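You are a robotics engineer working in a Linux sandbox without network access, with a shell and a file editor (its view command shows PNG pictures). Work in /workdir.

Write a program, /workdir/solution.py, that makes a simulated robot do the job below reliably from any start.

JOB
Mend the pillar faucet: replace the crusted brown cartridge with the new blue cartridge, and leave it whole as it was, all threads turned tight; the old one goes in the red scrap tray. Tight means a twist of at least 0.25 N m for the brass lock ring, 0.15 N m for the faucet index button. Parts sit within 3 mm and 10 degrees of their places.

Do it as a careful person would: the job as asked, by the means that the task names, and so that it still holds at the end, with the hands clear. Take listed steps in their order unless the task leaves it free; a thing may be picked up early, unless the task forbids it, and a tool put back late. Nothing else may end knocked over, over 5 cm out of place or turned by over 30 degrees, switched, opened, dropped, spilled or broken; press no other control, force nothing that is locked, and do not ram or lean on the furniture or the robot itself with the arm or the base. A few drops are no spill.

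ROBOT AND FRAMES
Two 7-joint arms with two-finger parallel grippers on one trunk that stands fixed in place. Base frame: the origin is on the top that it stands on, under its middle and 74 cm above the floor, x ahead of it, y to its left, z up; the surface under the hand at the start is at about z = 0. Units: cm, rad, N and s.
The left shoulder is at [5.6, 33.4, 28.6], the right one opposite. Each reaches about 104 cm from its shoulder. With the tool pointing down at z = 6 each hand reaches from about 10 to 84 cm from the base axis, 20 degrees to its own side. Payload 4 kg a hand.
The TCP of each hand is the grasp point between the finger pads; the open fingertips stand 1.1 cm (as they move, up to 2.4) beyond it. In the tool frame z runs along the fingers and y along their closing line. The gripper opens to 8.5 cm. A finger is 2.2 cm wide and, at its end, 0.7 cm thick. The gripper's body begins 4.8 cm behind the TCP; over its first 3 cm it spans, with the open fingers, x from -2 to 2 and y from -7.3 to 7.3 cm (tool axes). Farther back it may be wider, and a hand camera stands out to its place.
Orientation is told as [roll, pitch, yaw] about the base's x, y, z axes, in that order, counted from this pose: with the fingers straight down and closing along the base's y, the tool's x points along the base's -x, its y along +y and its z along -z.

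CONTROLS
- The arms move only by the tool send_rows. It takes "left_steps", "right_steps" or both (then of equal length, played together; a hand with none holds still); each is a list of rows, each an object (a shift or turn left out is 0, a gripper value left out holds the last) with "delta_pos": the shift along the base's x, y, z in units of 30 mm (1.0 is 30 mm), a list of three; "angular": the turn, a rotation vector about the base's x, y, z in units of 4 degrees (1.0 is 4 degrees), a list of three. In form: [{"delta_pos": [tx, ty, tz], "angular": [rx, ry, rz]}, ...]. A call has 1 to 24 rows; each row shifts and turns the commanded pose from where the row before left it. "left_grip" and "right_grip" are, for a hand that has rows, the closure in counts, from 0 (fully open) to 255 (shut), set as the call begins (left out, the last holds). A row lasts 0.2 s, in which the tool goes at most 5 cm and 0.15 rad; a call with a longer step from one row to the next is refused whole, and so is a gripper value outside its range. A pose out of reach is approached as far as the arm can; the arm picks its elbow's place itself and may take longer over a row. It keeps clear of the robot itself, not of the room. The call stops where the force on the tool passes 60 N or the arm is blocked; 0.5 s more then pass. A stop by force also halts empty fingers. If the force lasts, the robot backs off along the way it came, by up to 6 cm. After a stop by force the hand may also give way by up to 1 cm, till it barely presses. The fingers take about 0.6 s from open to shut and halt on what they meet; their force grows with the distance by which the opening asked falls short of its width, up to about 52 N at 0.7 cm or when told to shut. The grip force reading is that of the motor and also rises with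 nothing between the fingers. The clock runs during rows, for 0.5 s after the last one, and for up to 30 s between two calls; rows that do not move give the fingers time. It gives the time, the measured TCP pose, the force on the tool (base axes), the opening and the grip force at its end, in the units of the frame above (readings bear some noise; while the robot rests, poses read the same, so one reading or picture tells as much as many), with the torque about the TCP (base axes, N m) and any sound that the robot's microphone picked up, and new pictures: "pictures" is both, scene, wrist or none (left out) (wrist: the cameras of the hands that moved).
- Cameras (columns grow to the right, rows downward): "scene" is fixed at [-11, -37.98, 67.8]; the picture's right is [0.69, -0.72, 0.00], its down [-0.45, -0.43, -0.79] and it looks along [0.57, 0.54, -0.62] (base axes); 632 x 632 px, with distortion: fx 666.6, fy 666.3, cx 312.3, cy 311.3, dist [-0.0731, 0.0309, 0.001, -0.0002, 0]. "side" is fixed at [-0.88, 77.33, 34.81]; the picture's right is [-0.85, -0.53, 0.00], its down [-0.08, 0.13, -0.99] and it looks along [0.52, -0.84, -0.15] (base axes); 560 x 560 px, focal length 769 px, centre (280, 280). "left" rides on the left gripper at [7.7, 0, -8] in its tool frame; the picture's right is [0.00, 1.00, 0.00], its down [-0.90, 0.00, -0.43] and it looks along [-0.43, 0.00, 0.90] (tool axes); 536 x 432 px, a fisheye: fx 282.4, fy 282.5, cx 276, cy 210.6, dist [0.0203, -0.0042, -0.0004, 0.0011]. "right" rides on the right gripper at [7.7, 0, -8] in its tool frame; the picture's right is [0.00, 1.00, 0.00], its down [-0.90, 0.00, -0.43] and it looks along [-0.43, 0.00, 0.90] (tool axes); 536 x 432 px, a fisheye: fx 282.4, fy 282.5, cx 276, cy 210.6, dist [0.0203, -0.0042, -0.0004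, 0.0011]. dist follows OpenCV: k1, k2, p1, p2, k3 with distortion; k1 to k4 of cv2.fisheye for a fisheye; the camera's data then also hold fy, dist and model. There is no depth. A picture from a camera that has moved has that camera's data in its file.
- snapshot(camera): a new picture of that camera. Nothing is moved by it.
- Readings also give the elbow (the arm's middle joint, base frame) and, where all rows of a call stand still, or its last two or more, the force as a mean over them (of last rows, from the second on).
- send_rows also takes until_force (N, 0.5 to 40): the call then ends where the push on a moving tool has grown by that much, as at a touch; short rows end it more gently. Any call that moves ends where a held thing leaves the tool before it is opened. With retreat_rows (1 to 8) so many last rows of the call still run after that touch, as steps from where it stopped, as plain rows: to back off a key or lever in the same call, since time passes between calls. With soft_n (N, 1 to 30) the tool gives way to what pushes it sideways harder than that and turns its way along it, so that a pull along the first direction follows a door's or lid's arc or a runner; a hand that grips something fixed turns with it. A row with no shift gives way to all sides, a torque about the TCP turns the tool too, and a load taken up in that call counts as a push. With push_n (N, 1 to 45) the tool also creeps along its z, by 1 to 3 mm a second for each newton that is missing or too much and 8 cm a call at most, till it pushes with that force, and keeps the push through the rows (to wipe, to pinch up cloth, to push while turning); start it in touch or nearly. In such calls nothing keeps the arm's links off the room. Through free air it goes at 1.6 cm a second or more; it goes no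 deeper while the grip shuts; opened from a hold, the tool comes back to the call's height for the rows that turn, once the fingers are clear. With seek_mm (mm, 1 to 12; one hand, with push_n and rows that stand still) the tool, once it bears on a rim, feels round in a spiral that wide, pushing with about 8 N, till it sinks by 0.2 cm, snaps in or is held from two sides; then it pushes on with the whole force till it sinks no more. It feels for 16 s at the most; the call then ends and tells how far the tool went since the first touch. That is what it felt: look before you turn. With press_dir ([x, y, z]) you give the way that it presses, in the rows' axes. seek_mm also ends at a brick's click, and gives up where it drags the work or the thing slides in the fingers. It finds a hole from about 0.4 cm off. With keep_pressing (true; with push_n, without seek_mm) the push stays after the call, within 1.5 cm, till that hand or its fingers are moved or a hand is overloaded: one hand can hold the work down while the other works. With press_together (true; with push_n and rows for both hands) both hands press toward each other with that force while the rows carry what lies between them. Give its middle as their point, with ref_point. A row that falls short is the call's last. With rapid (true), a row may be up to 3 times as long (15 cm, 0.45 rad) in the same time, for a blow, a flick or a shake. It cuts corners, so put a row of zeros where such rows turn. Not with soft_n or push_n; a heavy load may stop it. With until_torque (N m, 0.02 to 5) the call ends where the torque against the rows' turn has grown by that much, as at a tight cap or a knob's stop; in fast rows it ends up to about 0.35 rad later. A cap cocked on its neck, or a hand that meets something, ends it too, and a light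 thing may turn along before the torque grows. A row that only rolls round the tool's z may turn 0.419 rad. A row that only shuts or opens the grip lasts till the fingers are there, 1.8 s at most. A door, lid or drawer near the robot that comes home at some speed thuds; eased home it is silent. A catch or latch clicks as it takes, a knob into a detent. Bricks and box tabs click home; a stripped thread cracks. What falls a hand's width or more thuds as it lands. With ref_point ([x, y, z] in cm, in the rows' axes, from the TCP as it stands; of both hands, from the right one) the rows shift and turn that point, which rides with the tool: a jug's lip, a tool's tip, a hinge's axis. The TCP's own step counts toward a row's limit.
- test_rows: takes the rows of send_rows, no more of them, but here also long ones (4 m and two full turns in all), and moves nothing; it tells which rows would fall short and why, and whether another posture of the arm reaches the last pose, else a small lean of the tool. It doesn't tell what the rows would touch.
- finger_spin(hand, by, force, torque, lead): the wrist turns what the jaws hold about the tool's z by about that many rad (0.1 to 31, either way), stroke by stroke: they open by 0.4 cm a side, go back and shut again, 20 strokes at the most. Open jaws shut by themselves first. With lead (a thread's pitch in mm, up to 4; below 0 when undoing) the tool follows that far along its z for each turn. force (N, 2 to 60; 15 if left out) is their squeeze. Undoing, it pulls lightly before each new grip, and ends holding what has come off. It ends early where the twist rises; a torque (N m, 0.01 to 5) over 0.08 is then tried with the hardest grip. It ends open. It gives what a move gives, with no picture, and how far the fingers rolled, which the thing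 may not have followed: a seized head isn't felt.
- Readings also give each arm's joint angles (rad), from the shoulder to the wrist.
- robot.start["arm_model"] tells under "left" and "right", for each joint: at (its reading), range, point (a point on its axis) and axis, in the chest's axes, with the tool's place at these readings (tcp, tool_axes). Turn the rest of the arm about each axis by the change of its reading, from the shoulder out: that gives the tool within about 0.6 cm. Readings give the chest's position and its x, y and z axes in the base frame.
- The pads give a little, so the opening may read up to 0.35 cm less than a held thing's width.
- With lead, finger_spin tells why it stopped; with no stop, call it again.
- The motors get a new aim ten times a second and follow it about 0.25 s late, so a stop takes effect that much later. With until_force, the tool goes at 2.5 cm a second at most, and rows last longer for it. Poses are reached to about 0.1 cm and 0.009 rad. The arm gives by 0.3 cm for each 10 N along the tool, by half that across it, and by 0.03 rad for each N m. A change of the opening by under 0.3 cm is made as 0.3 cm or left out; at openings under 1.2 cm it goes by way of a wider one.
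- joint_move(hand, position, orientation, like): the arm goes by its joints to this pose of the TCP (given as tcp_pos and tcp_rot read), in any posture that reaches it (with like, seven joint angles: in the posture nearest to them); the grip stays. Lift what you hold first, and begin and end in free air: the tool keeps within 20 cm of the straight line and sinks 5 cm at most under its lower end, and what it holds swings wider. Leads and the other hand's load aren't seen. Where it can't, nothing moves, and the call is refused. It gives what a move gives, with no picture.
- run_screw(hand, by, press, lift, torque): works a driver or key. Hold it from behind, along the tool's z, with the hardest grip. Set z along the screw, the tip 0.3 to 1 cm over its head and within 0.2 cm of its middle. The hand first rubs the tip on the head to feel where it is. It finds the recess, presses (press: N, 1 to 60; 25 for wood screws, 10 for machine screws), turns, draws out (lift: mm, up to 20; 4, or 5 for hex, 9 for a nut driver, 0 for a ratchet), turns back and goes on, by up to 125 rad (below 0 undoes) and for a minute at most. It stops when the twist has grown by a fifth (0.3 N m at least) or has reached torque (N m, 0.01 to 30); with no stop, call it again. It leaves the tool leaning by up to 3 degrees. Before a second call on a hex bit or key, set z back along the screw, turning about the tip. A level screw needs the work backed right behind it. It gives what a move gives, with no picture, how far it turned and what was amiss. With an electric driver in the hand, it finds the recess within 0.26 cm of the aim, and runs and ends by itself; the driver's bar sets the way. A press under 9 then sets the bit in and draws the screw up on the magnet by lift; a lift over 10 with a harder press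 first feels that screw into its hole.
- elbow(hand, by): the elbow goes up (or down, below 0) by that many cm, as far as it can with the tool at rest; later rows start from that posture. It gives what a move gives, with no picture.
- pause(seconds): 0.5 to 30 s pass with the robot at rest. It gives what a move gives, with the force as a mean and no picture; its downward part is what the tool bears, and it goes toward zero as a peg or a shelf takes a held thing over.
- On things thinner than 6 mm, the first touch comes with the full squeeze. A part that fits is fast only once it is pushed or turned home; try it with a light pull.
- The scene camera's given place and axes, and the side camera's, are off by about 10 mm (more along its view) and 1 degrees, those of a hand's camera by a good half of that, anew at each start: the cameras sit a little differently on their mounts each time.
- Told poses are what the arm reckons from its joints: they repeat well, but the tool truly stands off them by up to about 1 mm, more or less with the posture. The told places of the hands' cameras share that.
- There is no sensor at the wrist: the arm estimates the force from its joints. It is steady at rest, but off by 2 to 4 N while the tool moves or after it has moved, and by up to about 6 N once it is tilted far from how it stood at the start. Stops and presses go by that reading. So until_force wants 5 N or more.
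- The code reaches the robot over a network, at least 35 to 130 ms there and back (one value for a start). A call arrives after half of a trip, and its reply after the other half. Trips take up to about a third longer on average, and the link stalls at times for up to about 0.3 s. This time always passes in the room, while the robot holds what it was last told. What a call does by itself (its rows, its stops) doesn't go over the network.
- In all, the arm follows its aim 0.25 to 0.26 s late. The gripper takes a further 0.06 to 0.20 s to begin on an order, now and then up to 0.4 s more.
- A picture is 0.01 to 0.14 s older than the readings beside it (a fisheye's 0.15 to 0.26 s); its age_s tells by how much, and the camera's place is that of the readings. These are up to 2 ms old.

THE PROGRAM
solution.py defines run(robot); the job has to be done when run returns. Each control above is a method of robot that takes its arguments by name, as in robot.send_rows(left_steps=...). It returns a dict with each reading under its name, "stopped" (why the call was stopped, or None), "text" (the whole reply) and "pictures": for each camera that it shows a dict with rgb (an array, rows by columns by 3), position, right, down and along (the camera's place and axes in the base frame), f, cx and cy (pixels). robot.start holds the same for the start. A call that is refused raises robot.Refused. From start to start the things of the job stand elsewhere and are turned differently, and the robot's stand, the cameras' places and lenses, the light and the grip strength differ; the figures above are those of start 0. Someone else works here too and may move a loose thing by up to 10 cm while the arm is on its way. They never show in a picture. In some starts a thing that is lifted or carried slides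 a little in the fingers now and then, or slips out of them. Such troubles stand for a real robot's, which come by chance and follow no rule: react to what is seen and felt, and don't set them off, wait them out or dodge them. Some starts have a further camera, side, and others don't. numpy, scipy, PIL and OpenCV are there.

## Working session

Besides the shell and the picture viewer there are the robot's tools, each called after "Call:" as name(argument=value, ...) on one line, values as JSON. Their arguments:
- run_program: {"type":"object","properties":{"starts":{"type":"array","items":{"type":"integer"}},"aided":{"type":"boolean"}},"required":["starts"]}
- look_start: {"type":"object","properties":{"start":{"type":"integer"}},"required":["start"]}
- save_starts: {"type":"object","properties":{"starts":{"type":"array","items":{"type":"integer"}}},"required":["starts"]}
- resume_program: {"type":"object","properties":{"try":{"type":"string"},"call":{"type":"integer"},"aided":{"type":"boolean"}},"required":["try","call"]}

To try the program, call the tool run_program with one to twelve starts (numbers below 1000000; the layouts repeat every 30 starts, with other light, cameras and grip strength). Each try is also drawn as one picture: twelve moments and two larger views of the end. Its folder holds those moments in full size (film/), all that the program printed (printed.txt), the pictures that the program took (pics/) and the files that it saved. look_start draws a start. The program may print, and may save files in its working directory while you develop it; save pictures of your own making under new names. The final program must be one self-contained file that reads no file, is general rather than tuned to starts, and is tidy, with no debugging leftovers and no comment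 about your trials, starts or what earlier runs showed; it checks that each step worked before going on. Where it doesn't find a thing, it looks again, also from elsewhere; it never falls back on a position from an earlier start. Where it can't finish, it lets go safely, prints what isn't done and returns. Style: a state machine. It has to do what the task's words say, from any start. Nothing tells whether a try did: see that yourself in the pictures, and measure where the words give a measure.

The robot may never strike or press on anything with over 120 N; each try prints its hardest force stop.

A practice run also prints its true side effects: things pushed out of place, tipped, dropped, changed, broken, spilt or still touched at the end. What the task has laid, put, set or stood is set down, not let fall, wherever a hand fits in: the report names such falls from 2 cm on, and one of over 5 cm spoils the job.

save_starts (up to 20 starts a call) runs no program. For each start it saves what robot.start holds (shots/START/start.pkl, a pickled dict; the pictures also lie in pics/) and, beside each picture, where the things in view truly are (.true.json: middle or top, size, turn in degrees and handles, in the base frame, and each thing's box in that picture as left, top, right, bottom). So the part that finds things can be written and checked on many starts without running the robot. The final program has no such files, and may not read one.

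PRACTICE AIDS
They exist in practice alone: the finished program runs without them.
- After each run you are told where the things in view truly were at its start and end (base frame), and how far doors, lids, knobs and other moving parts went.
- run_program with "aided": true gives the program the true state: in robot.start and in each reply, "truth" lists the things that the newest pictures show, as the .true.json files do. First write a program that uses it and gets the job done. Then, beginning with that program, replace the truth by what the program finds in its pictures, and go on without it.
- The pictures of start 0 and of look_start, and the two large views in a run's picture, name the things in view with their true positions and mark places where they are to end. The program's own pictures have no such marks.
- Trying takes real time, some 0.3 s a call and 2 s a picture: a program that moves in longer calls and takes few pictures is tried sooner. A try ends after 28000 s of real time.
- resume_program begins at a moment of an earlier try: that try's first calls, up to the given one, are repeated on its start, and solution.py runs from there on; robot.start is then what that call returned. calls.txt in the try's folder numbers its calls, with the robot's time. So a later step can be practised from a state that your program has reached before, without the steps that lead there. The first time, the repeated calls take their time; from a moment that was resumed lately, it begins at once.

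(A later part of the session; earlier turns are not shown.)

Call:
run_program(starts=[118,126,127,128,129,130,131,132,133,134,135,136], aided=false)

```text
start 118: the program ran to its end; ended at 931 s after 504 calls; force stops 0; side effects: none; picture: runs/049_start118/film.png
truly, at the start (base frame, cm): pillar faucet on its stone block middle [35.3, 4.0, 5.4], turned -91.0 degrees; new blue cartridge middle [22.8, 19.1, 4.8], turned -111.0 degrees; cross handle middle [35.3, 2.0, 12.8], turned -91.0 degrees; faucet bell shroud middle [35.3, 2.0, 10.3], turned -91.0 degrees; faucet index button middle [35.3, 2.0, 14.4], turned -91.0 degrees; red scrap tray top [31.2, -14.4, 1.2], turned -89.0 degrees; faucet leaflet middle [60.7, 2.3, 13.3], turned -87.0 degrees; red scrap tray middle [31.2, -14.4, 2.0], turned -89.0 degrees; grey work board middle [34.4, 2.6, 0.4], turned -89.0 degrees; left sliding door middle [80.0, 12.0, 29.5], slid to 51.9 (shut 0.0, open 51.9)
truly, at the end (base frame, cm): pillar faucet on its stone block middle [35.4, 3.9, 5.4], turned -92.0 degrees; new blue cartridge middle [35.4, 1.9, 10.7], turned -92.0 degrees; cross handle middle [35.4, 1.9, 12.8], turned -92.0 degrees; faucet bell shroud middle [35.4, 1.9, 10.3], turned -96.0 degrees; faucet index button middle [35.4, 1.9, 14.4], turned -100.0 degrees; crusted brown cartridge middle [31.2, -14.4, 5.2], turned -106.0 degrees; red scrap tray top [31.3, -14.5, 1.2], turned -89.0 degrees; grey work board middle [34.5, 2.6, 0.4], turned -89.0 degrees; faucet leaflet middle [60.7, 2.3, 13.3], turned -87.0 degrees; red scrap tray middle [31.3, -14.5, 2.0], turned -89.0 degrees
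truly, parts that move: left sliding door slides from 0 (shut) to 519 (open) mm: 519 at the start, 519 to 519 on the way, 519 at the end

start 126: the program ran to its end; ended at 874 s after 499 calls; force stops 0; side effects: none; picture: runs/049_start126/film.png
truly, at the start (base frame, cm): pillar faucet on its stone block middle [31.4, 12.3, 5.4], turned -92.0 degrees; new blue cartridge middle [23.6, 29.7, 4.8], turned 70.0 degrees; cross handle middle [31.4, 10.3, 12.8], turned -92.0 degrees; faucet bell shroud middle [31.4, 10.3, 10.3], turned -92.0 degrees; faucet index button middle [31.4, 10.3, 14.4], turned -92.0 degrees; red scrap tray top [30.0, -6.6, 1.2], turned -85.0 degrees; faucet leaflet middle [60.9, 16.6, 13.3], turned -93.0 degrees; red scrap tray middle [30.0, -6.6, 2.0], turned -85.0 degrees; left sliding door middle [80.0, 17.0, 29.5], slid to 51.9 (shut 0.0, open 51.9); grey work board middle [32.0, 10.6, 0.4], turned -85.0 degrees
truly, at the end (base frame, cm): pillar faucet on its stone block middle [31.5, 12.4, 5.4], turned -92.0 degrees; new blue cartridge middle [31.5, 10.4, 10.7], turned -92.0 degrees; cross handle middle [31.5, 10.5, 12.8], turned -92.0 degrees; faucet bell shroud middle [31.4, 10.4, 10.3], turned -91.0 degrees; faucet index button middle [31.4, 10.4, 14.4], turned -96.0 degrees; crusted brown cartridge middle [29.9, -6.5, 5.2], turned -107.0 degrees; red scrap tray top [30.1, -6.6, 1.2], turned -85.0 degrees; grey work board middle [32.0, 10.7, 0.4], turned -85.0 degrees; red scrap tray middle [30.1, -6.6, 2.0], turned -85.0 degrees; faucet leaflet middle [60.9, 16.6, 13.3], turned -93.0 degrees
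truly, parts that move: left sliding door slides from 0 (shut) to 519 (open) mm: 519 at the start, 519 to 519 on the way, 519 at the end

start 127: the program ran to its end; ended at 899 s after 493 calls; force stops 0; side effects: none; picture: runs/049_start127/film.png
truly, at the start (base frame, cm): pillar faucet on its stone block middle [29.0, 7.4, 5.4], turned -86.0 degrees; new blue cartridge middle [19.3, 5.5, 4.8], turned 176.0 degrees; cross handle middle [29.2, 5.4, 12.8], turned -86.0 degrees; faucet bell shroud middle [29.2, 5.4, 10.3], turned -86.0 degrees; faucet index button middle [29.2, 5.4, 14.4], turned -86.0 degrees; red scrap tray top [26.2, -12.3, 1.2], turned -88.0 degrees; red scrap tray middle [26.2, -12.3, 2.0], turned -88.0 degrees; faucet leaflet middle [56.2, 16.5, 13.3], turned -90.0 degrees; grey work board middle [29.0, 4.8, 0.4], turned -88.0 degrees; left sliding door middle [75.0, 17.0, 29.5], slid to 51.9 (shut 0.0, open 51.9)
truly, at the end (base frame, cm): pillar faucet on its stone block middle [29.0, 7.3, 5.4], turned -86.0 degrees; new blue cartridge middle [29.2, 5.3, 10.7], turned -86.0 degrees; cross handle middle [29.1, 5.3, 12.8], turned -86.0 degrees; faucet bell shroud middle [29.1, 5.3, 10.3], turned -89.0 degrees; faucet index button middle [29.1, 5.3, 14.4], turned -90.0 degrees; crusted brown cartridge middle [26.1, -12.2, 5.2], turned -102.0 degrees; red scrap tray top [26.2, -12.3, 1.2], turned -88.0 degrees; grey work board middle [29.0, 4.8, 0.4], turned -88.0 degrees; red scrap tray middle [26.2, -12.3, 2.0], turned -88.0 degrees; faucet leaflet middle [56.2, 16.5, 13.3], turned -90.0 degrees
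truly, parts that move: left sliding door slides from 0 (shut) to 519 (open) mm: 519 at the start, 519 to 519 on the way, 519 at the end

start 128: the program ran to its end; ended at 899 s after 487 calls; force stops 0; side effects: none; picture: runs/049_start128/film.png
truly, at the start (base frame, cm): pillar faucet on its stone block middle [31.2, 15.7, 5.4], turned -111.0 degrees; new blue cartridge middle [16.3, 22.9, 4.8], turned -153.0 degrees; cross handle middle [30.4, 13.8, 12.8], turned -111.0 degrees; faucet bell shroud middle [30.4, 13.8, 10.3], turned -111.0 degrees; faucet index button middle [30.4, 13.8, 14.4], turned -111.0 degrees; red scrap tray top [25.4, -2.2, 1.2], turned -89.0 degrees; faucet leaflet middle [54.5, 12.2, 13.3], turned -88.0 degrees; left sliding door middle [75.0, 17.0, 29.5], slid to 51.9 (shut 0.0, open 51.9); red scrap tray middle [25.4, -2.2, 2.0], turned -89.0 degrees
truly, at the end (base frame, cm): pillar faucet on its stone block middle [31.2, 15.7, 5.4], turned -112.0 degrees; new blue cartridge middle [30.4, 13.8, 10.7], turned -112.0 degrees; cross handle middle [30.4, 13.8, 12.8], turned -112.0 degrees; faucet bell shroud middle [30.5, 13.8, 10.3], turned -112.0 degrees; faucet index button middle [30.5, 13.8, 14.4], turned -111.0 degrees; crusted brown cartridge middle [25.5, -2.2, 5.2], turned -128.0 degrees; red scrap tray top [25.4, -2.1, 1.2], turned -89.0 degrees; grey work board middle [28.7, 14.9, 0.4], turned -89.0 degrees; faucet leaflet middle [54.5, 12.2, 13.3], turned -88.0 degrees; red scrap tray middle [25.4, -2.1, 2.0], turned -89.0 degrees; left sliding door middle [75.0, 17.0, 29.5], slid to 51.9 (shut 0.0, open 51.9)
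truly, parts that move: left sliding door slides from 0 (shut) to 519 (open) mm: 519 at the start, 519 to 519 on the way, 519 at the end

start 129: the program ran to its end; ended at 847 s after 476 calls; force stops 0; side effects: none; picture: runs/049_start129/film.png
truly, at the start (base frame, cm): pillar faucet on its stone block middle [31.7, 9.2, 5.4], turned -82.0 degrees; new blue cartridge middle [23.3, 27.1, 4.8], turned 20.0 degrees; cross handle middle [32.0, 7.2, 12.8], turned -82.0 degrees; faucet bell shroud middle [32.0, 7.2, 10.3], turned -82.0 degrees; faucet index button middle [32.0, 7.2, 14.4], turned -82.0 degrees; red scrap tray top [29.8, -6.7, 1.2], turned -88.0 degrees; faucet leaflet middle [59.5, 26.3, 13.3], turned -89.0 degrees; grey work board middle [32.6, 10.5, 0.4], turned -88.0 degrees; red scrap tray middle [29.8, -6.7, 2.0], turned -88.0 degrees; left sliding door middle [80.0, 22.0, 29.5], slid to 51.9 (shut 0.0, open 51.9)
truly, at the end (base frame, cm): pillar faucet on its stone block middle [31.7, 9.1, 5.4], turned -82.0 degrees; new blue cartridge middle [32.0, 7.2, 10.7], turned -81.0 degrees; cross handle middle [32.1, 7.1, 12.8], turned -82.0 degrees; faucet bell shroud middle [32.0, 7.1, 10.3], turned -82.0 degrees; faucet index button middle [32.0, 7.1, 14.4], turned -94.0 degrees; crusted brown cartridge middle [30.0, -6.7, 5.2], turned -98.0 degrees; red scrap tray top [29.8, -6.7, 1.2], turned -88.0 degrees; grey work board middle [32.6, 10.5, 0.4], turned -88.0 degrees; red scrap tray middle [29.8, -6.7, 2.0], turned -88.0 degrees; faucet leaflet middle [59.5, 26.3, 13.3], turned -89.0 degrees
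truly, parts that move: left sliding door slides from 0 (shut) to 519 (open) mm: 519 at the start, 519 to 519 on the way, 519 at the end

start 130: the program ran to its end; ended at 477 s after 239 calls; force stops 0; side effects: none; picture: runs/049_start130/film.png
truly, at the start (base frame, cm): pillar faucet on its stone block middle [36.0, 12.0, 5.4], turned -81.0 degrees; new blue cartridge middle [20.7, 7.1, 4.8], turned -138.0 degrees; cross handle middle [36.3, 10.0, 12.8], turned -81.0 degrees; faucet bell shroud middle [36.3, 10.0, 10.3], turned -81.0 degrees; faucet index button middle [36.3, 10.0, 14.4], turned -81.0 degrees; red scrap tray top [30.0, -7.6, 1.2], turned -86.0 degrees; red scrap tray middle [30.0, -7.6, 2.0], turned -86.0 degrees; grey work board middle [32.3, 9.6, 0.4], turned -86.0 degrees; faucet leaflet middle [60.5, 5.7, 13.3], turned -90.0 degrees; left sliding door middle [80.0, 17.0, 29.5], slid to 51.9 (shut 0.0, open 51.9)
truly, at the end (base frame, cm): pillar faucet on its stone block middle [36.0, 12.0, 5.4], turned -81.0 degrees; new blue cartridge middle [20.7, 7.1, 4.8], turned -138.0 degrees; cross handle middle [22.1, 17.5, 1.7], turned -75.0 degrees; brass lock ring middle [33.5, -4.1, 3.1], turned 168.0 degrees; faucet bell shroud middle [32.6, 26.3, 2.3], turned -127.0 degrees; faucet index button middle [40.3, -1.3, 1.5], turned -71.0 degrees; crusted brown cartridge middle [36.3, 10.0, 10.8], turned -81.0 degrees; red scrap tray top [30.2, -7.4, 1.2], turned -86.0 degrees; red scrap tray middle [30.2, -7.4, 2.0], turned -86.0 degrees; grey work board middle [32.3, 9.6, 0.4], turned -86.0 degrees; faucet leaflet middle [60.5, 5.7, 13.3], turned -90.0 degrees
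truly, parts that move: left sliding door slides from 0 (shut) to 519 (open) mm: 519 at the start, 519 to 519 on the way, 519 at the end
Stopped because stopped in row 6 (right hand): the force on the tool changed by as much as was asked; the commanded pose now lies on the row's line, as far along as the tool got. Not done: take off the lock ring, take off the old cartridge, fit the new cartridge, fit the lock ring, fit the bell shroud, fit the cross handle, fit the index button.

start 131: the program ran to its end; ended at 963 s after 531 calls; force stops 0; side effects: none; picture: runs/049_start131/film.png
truly, at the start (base frame, cm): pillar faucet on its stone block middle [31.1, 13.2, 5.4], turned -94.0 degrees; new blue cartridge middle [23.6, 37.1, 4.8], turned -125.0 degrees; cross handle middle [30.9, 11.2, 12.8], turned -94.0 degrees; faucet bell shroud middle [30.9, 11.2, 10.3], turned -94.0 degrees; faucet index button middle [30.9, 11.2, 14.4], turned -94.0 degrees; red scrap tray top [23.9, -3.4, 1.2], turned -94.0 degrees; red scrap tray middle [23.9, -3.4, 2.0], turned -94.0 degrees; faucet leaflet middle [56.0, 12.2, 13.3], turned -88.0 degrees; left sliding door middle [75.0, 17.0, 29.5], slid to 51.9 (shut 0.0, open 51.9); grey work board middle [28.5, 13.3, 0.4], turned -94.0 degrees
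truly, at the end (base frame, cm): pillar faucet on its stone block middle [31.2, 13.4, 5.4], turned -94.0 degrees; new blue cartridge middle [31.1, 11.4, 10.7], turned -95.0 degrees; cross handle middle [31.1, 11.5, 12.8], turned -95.0 degrees; faucet bell shroud middle [31.0, 11.4, 10.3], turned -94.0 degrees; faucet index button middle [31.0, 11.4, 14.4], turned -92.0 degrees; crusted brown cartridge middle [24.1, -3.1, 5.2], turned -109.0 degrees; red scrap tray top [24.0, -3.3, 1.2], turned -94.0 degrees; grey work board middle [28.6, 13.5, 0.4], turned -94.0 degrees; faucet leaflet middle [56.0, 12.2, 13.3], turned -88.0 degrees; red scrap tray middle [24.0, -3.3, 2.0], turned -94.0 degrees; left sliding door middle [75.0, 17.0, 29.5], slid to 51.9 (shut 0.0, open 51.9)
truly, parts that move: left sliding door slides from 0 (shut) to 519 (open) mm: 519 at the start, 519 to 519 on the way, 519 at the end

start 132: the program ran to its end; ended at 855 s after 461 calls; force stops 0; side effects: none; picture: runs/049_start132/film.png
truly, at the start (base frame, cm): pillar faucet on its stone block middle [30.8, 1.3, 5.4], turned -85.0 degrees; new blue cartridge middle [22.7, 17.1, 4.8], turned 137.0 degrees; cross handle middle [31.0, -0.7, 12.8], turned -85.0 degrees; faucet bell shroud middle [31.0, -0.7, 10.3], turned -85.0 degrees; faucet index button middle [31.0, -0.7, 14.4], turned -85.0 degrees; red scrap tray top [31.0, -14.1, 1.2], turned -87.0 degrees; red scrap tray middle [31.0, -14.1, 2.0], turned -87.0 degrees; faucet leaflet middle [61.4, 0.7, 13.3], turned -90.0 degrees; left sliding door middle [80.0, 7.0, 29.5], slid to 51.9 (shut 0.0, open 51.9); grey work board middle [33.6, 3.0, 0.4], turned -87.0 degrees
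truly, at the end (base frame, cm): pillar faucet on its stone block middle [30.7, 1.1, 5.4], turned -86.0 degrees; new blue cartridge middle [30.8, -0.9, 10.7], turned -86.0 degrees; cross handle middle [30.8, -0.8, 12.8], turned -86.0 degrees; faucet bell shroud middle [30.8, -0.9, 10.3], turned -86.0 degrees; faucet index button middle [30.8, -0.9, 14.4], turned -100.0 degrees; crusted brown cartridge middle [30.8, -14.1, 5.2], turned -102.0 degrees; red scrap tray top [30.9, -14.1, 1.2], turned -87.0 degrees; grey work board middle [33.6, 3.0, 0.4], turned -87.0 degrees; red scrap tray middle [30.9, -14.1, 2.0], turned -87.0 degrees; faucet leaflet middle [61.4, 0.7, 13.3], turned -90.0 degrees
truly, parts that move: left sliding door slides from 0 (shut) to 519 (open) mm: 519 at the start, 519 to 519 on the way, 519 at the end

start 133: the program ran to its end; ended at 759 s after 457 calls; force stops 0; side effects: none; picture: runs/049_start133/film.png
truly, at the start (base frame, cm): pillar faucet on its stone block middle [18.9, -0.8, 5.4], turned -83.0 degrees; new blue cartridge middle [16.7, 12.0, 4.8], turned 38.0 degrees; cross handle middle [19.1, -2.7, 12.8], turned -83.0 degrees; faucet bell shroud middle [19.1, -2.7, 10.3], turned -83.0 degrees; faucet index button middle [19.1, -2.7, 14.4], turned -83.0 degrees; red scrap tray top [21.0, -17.7, 1.2], turned -87.0 degrees; left sliding door middle [70.0, 2.0, 29.5], slid to 51.9 (shut 0.0, open 51.9); faucet leaflet middle [51.1, -9.3, 13.3], turned -91.0 degrees; red scrap tray middle [21.0, -17.7, 2.0], turned -87.0 degrees; grey work board middle [23.7, -0.6, 0.4], turned -87.0 degrees
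truly, at the end (base frame, cm): pillar faucet on its stone block middle [18.9, -0.9, 5.4], turned -83.0 degrees; new blue cartridge middle [14.6, 15.6, 2.3], turned 18.0 degrees; cross handle middle [32.6, -8.7, 1.7], turned -45.0 degrees; brass lock ring middle [26.6, 14.0, 1.7], turned -75.0 degrees; faucet bell shroud middle [30.9, 6.3, 2.3], turned 171.0 degrees; faucet index button middle [30.2, -0.7, 1.5], turned -63.0 degrees; crusted brown cartridge middle [22.4, -16.3, 5.2], turned -99.0 degrees; red scrap tray top [21.0, -17.7, 1.2], turned -87.0 degrees; grey work board middle [23.7, -0.6, 0.4], turned -87.0 degrees; red scrap tray middle [21.0, -17.7, 2.0], turned -87.0 degrees
truly, parts that move: left sliding door slides from 0 (shut) to 519 (open) mm: 519 at the start, 519 to 519 on the way, 519 at the end
Stopped because the new cartridge is no longer where it was. Not done: fit the new cartridge, fit the lock ring, fit the bell shroud, fit the cross handle, fit the index button.

start 134: the program ran to its end; ended at 1013 s after 577 calls; force stops 0; side effects: none; picture: runs/049_start134/film.png
truly, at the start (base frame, cm): pillar faucet on its stone block middle [34.6, -6.9, 5.4], turned -90.0 degrees; new blue cartridge middle [25.8, 15.4, 4.8], turned 132.0 degrees; cross handle middle [34.6, -8.9, 12.8], turned -90.0 degrees; faucet bell shroud middle [34.6, -8.9, 10.3], turned -90.0 degrees; faucet index button middle [34.6, -8.9, 14.4], turned -90.0 degrees; red scrap tray top [28.5, -22.1, 1.2], turned -94.0 degrees; red scrap tray middle [28.5, -22.1, 2.0], turned -94.0 degrees; left sliding door middle [80.0, 2.0, 29.5], slid to 51.9 (shut 0.0, open 51.9); faucet leaflet middle [61.9, -7.8, 13.3], turned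 -91.0 degrees; grey work board middle [33.0, -5.4, 0.4], turned -94.0 degrees
truly, at the end (base frame, cm): pillar faucet on its stone block middle [34.5, -6.9, 5.4], turned -91.0 degrees; new blue cartridge middle [34.5, -8.9, 10.7], turned -91.0 degrees; cross handle middle [34.5, -8.9, 12.8], turned -91.0 degrees; faucet bell shroud middle [34.5, -8.9, 10.3], turned -103.0 degrees; faucet index button middle [34.5, -8.9, 14.4], turned -92.0 degrees; crusted brown cartridge middle [30.4, -21.1, 5.2], turned -106.0 degrees; red scrap tray top [28.5, -22.1, 1.2], turned -94.0 degrees; grey work board middle [33.1, -5.3, 0.4], turned -94.0 degrees; red scrap tray middle [28.5, -22.1, 2.0], turned -94.0 degrees; faucet leaflet middle [61.9, -7.8, 13.3], turned -91.0 degrees
truly, parts that move: left sliding door slides from 0 (shut) to 519 (open) mm: 519 at the start, 519 to 519 on the way, 519 at the end

start 135: the program ran to its end; ended at 866 s after 489 calls; force stops 0; side effects: none; picture: runs/049_start135/film.png
truly, at the start (base frame, cm): pillar faucet on its stone block middle [20.9, -1.8, 5.4], turned -99.0 degrees; new blue cartridge middle [18.0, 12.6, 4.8], turned 110.0 degrees; cross handle middle [20.6, -3.7, 12.8], turned -99.0 degrees; faucet bell shroud middle [20.6, -3.7, 10.3], turned -99.0 degrees; faucet index button middle [20.6, -3.7, 14.4], turned -99.0 degrees; crusted brown cartridge middle [20.6, -3.7, 10.7], turned -99.0 degrees; red scrap tray top [20.8, -17.4, 1.2], turned -89.0 degrees; left sliding door middle [70.0, 2.0, 29.5], slid to 51.9 (shut 0.0, open 51.9); faucet leaflet middle [50.9, -5.2, 13.3], turned -92.0 degrees; red scrap tray middle [20.8, -17.4, 2.0], turned -89.0 degrees; grey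 work board middle [24.0, -0.4, 0.4], turned -89.0 degrees
truly, at the end (base frame, cm): pillar faucet on its stone block middle [20.9, -2.1, 5.4], turned -98.0 degrees; new blue cartridge middle [20.7, -4.0, 10.7], turned -99.0 degrees; cross handle middle [20.7, -4.0, 12.8], turned -99.0 degrees; faucet bell shroud middle [20.7, -4.0, 10.3], turned -94.0 degrees; faucet index button middle [20.7, -4.0, 14.4], turned -95.0 degrees; crusted brown cartridge middle [22.1, -15.9, 5.2], turned -114.0 degrees; red scrap tray top [20.8, -17.4, 1.2], turned -89.0 degrees; grey work board middle [24.1, -0.4, 0.4], turned -89.0 degrees; red scrap tray middle [20.8, -17.4, 2.0], turned -89.0 degrees; faucet leaflet middle [50.9, -5.2, 13.3], turned -92.0 degrees
truly, parts that move: left sliding door slides from 0 (shut) to 519 (open) mm: 519 at the start, 519 to 519 on the way, 519 at the end

start 136: the program ran to its end; ended at 890 s after 504 calls; force stops 0; side effects: none; picture: runs/049_start136/film.png
truly, at the start (base frame, cm): pillar faucet on its stone block middle [29.3, 12.5, 5.4], turned -91.0 degrees; new blue cartridge middle [23.1, 31.2, 4.8], turned 24.0 degrees; cross handle middle [29.3, 10.5, 12.8], turned -91.0 degrees; faucet bell shroud middle [29.3, 10.5, 10.3], turned -91.0 degrees; faucet index button middle [29.3, 10.5, 14.4], turned -91.0 degrees; red scrap tray top [28.2, -3.3, 1.2], turned -94.0 degrees; red scrap tray middle [28.2, -3.3, 2.0], turned -94.0 degrees; grey work board middle [33.0, 13.4, 0.4], turned -94.0 degrees; faucet leaflet middle [61.4, 12.7, 13.3], turned -89.0 degrees; left sliding door middle [80.0, 22.0, 29.5], slid to 51.9 (shut 0.0, open 51.9)
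truly, at the end (base frame, cm): pillar faucet on its stone block middle [29.3, 12.5, 5.4], turned -91.0 degrees; new blue cartridge middle [29.3, 10.5, 10.7], turned -93.0 degrees; cross handle middle [29.3, 10.5, 12.8], turned -94.0 degrees; faucet bell shroud middle [29.3, 10.5, 10.3], turned -92.0 degrees; faucet index button middle [29.3, 10.5, 14.4], turned -96.0 degrees; crusted brown cartridge middle [28.0, -3.1, 5.2], turned -106.0 degrees; red scrap tray top [28.2, -3.2, 1.2], turned -94.0 degrees; grey work board middle [33.0, 13.5, 0.4], turned -94.0 degrees; red scrap tray middle [28.2, -3.2, 2.0], turned -94.0 degrees; faucet leaflet middle [61.4, 12.7, 13.3], turned -89.0 degrees
truly, parts that move: left sliding door slides from 0 (shut) to 519 (open) mm: 519 at the start, 519 to 519 on the way, 519 at the end
```

```bash
cd /workdir && ls runs | tail -30 && cat runs/049_start130/printed.txt | tail -20 && tail -50 runs/049_start130/calls.txt
```

```text
042_start113
043_start105
044_start105
045_start105
046_start105
047_start105
048_start114
048_start115
048_start116
048_start117
048_start118
048_start119
048_start120
048_start121
048_start122
048_start123
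048_start124
048_start125
049_start118
049_start126
049_start127
049_start128
049_start129
049_start130
049_start131
049_start132
049_start133
049_start134
049_start135
049_start136
Stopped because stopped in row 6 (right hand): the force on the tool changed by as much as was asked; the commanded pose now lies on the row's line, as far along as the tool got. Not done: take off the lock ring, take off the old cartridge, fit the new cartridge, fit the lock ring, fit the bell shroud, fit the cross handle, fit the index button.
190 373.7 s send_rows
191 376.4 s elbow
192 377.8 s send_rows
193 379.0 s send_rows
194 379.1 s snapshot
195 384.6 s send_rows
196 386.6 s send_rows
197 389.2 s send_rows
198 390.8 s send_rows
199 391.8 s send_rows
200 393.6 s elbow
201 395.0 s send_rows
202 396.2 s send_rows
203 396.3 s snapshot
204 401.8 s send_rows
205 403.8 s send_rows
206 406.4 s send_rows
207 408.1 s send_rows
208 409.2 s send_rows
209 410.7 s elbow
210 412.8 s send_rows
211 414.8 s send_rows
212 414.9 s snapshot
213 420.4 s send_rows
214 422.3 s send_rows
215 424.9 s send_rows
216 426.4 s send_rows
217 428.4 s send_rows
218 430.5 s elbow
219 432.7 s send_rows
220 433.9 s send_rows
221 434.0 s snapshot
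222 439.5 s send_rows
223 441.5 s send_rows
224 444.1 s send_rows
225 446.3 s send_rows
226 448.0 s send_rows
227 449.4 s send_rows
228 451.4 s send_rows
229 451.5 s snapshot
230 457.0 s send_rows
231 459.0 s send_rows
232 461.6 s send_rows
233 462.6 s send_rows
234 463.4 s send_rows
235 464.3 s send_rows
236 469.7 s send_rows
237 471.5 s send_rows
238 472.5 s send_rows
239 476.6 s send_rows
```

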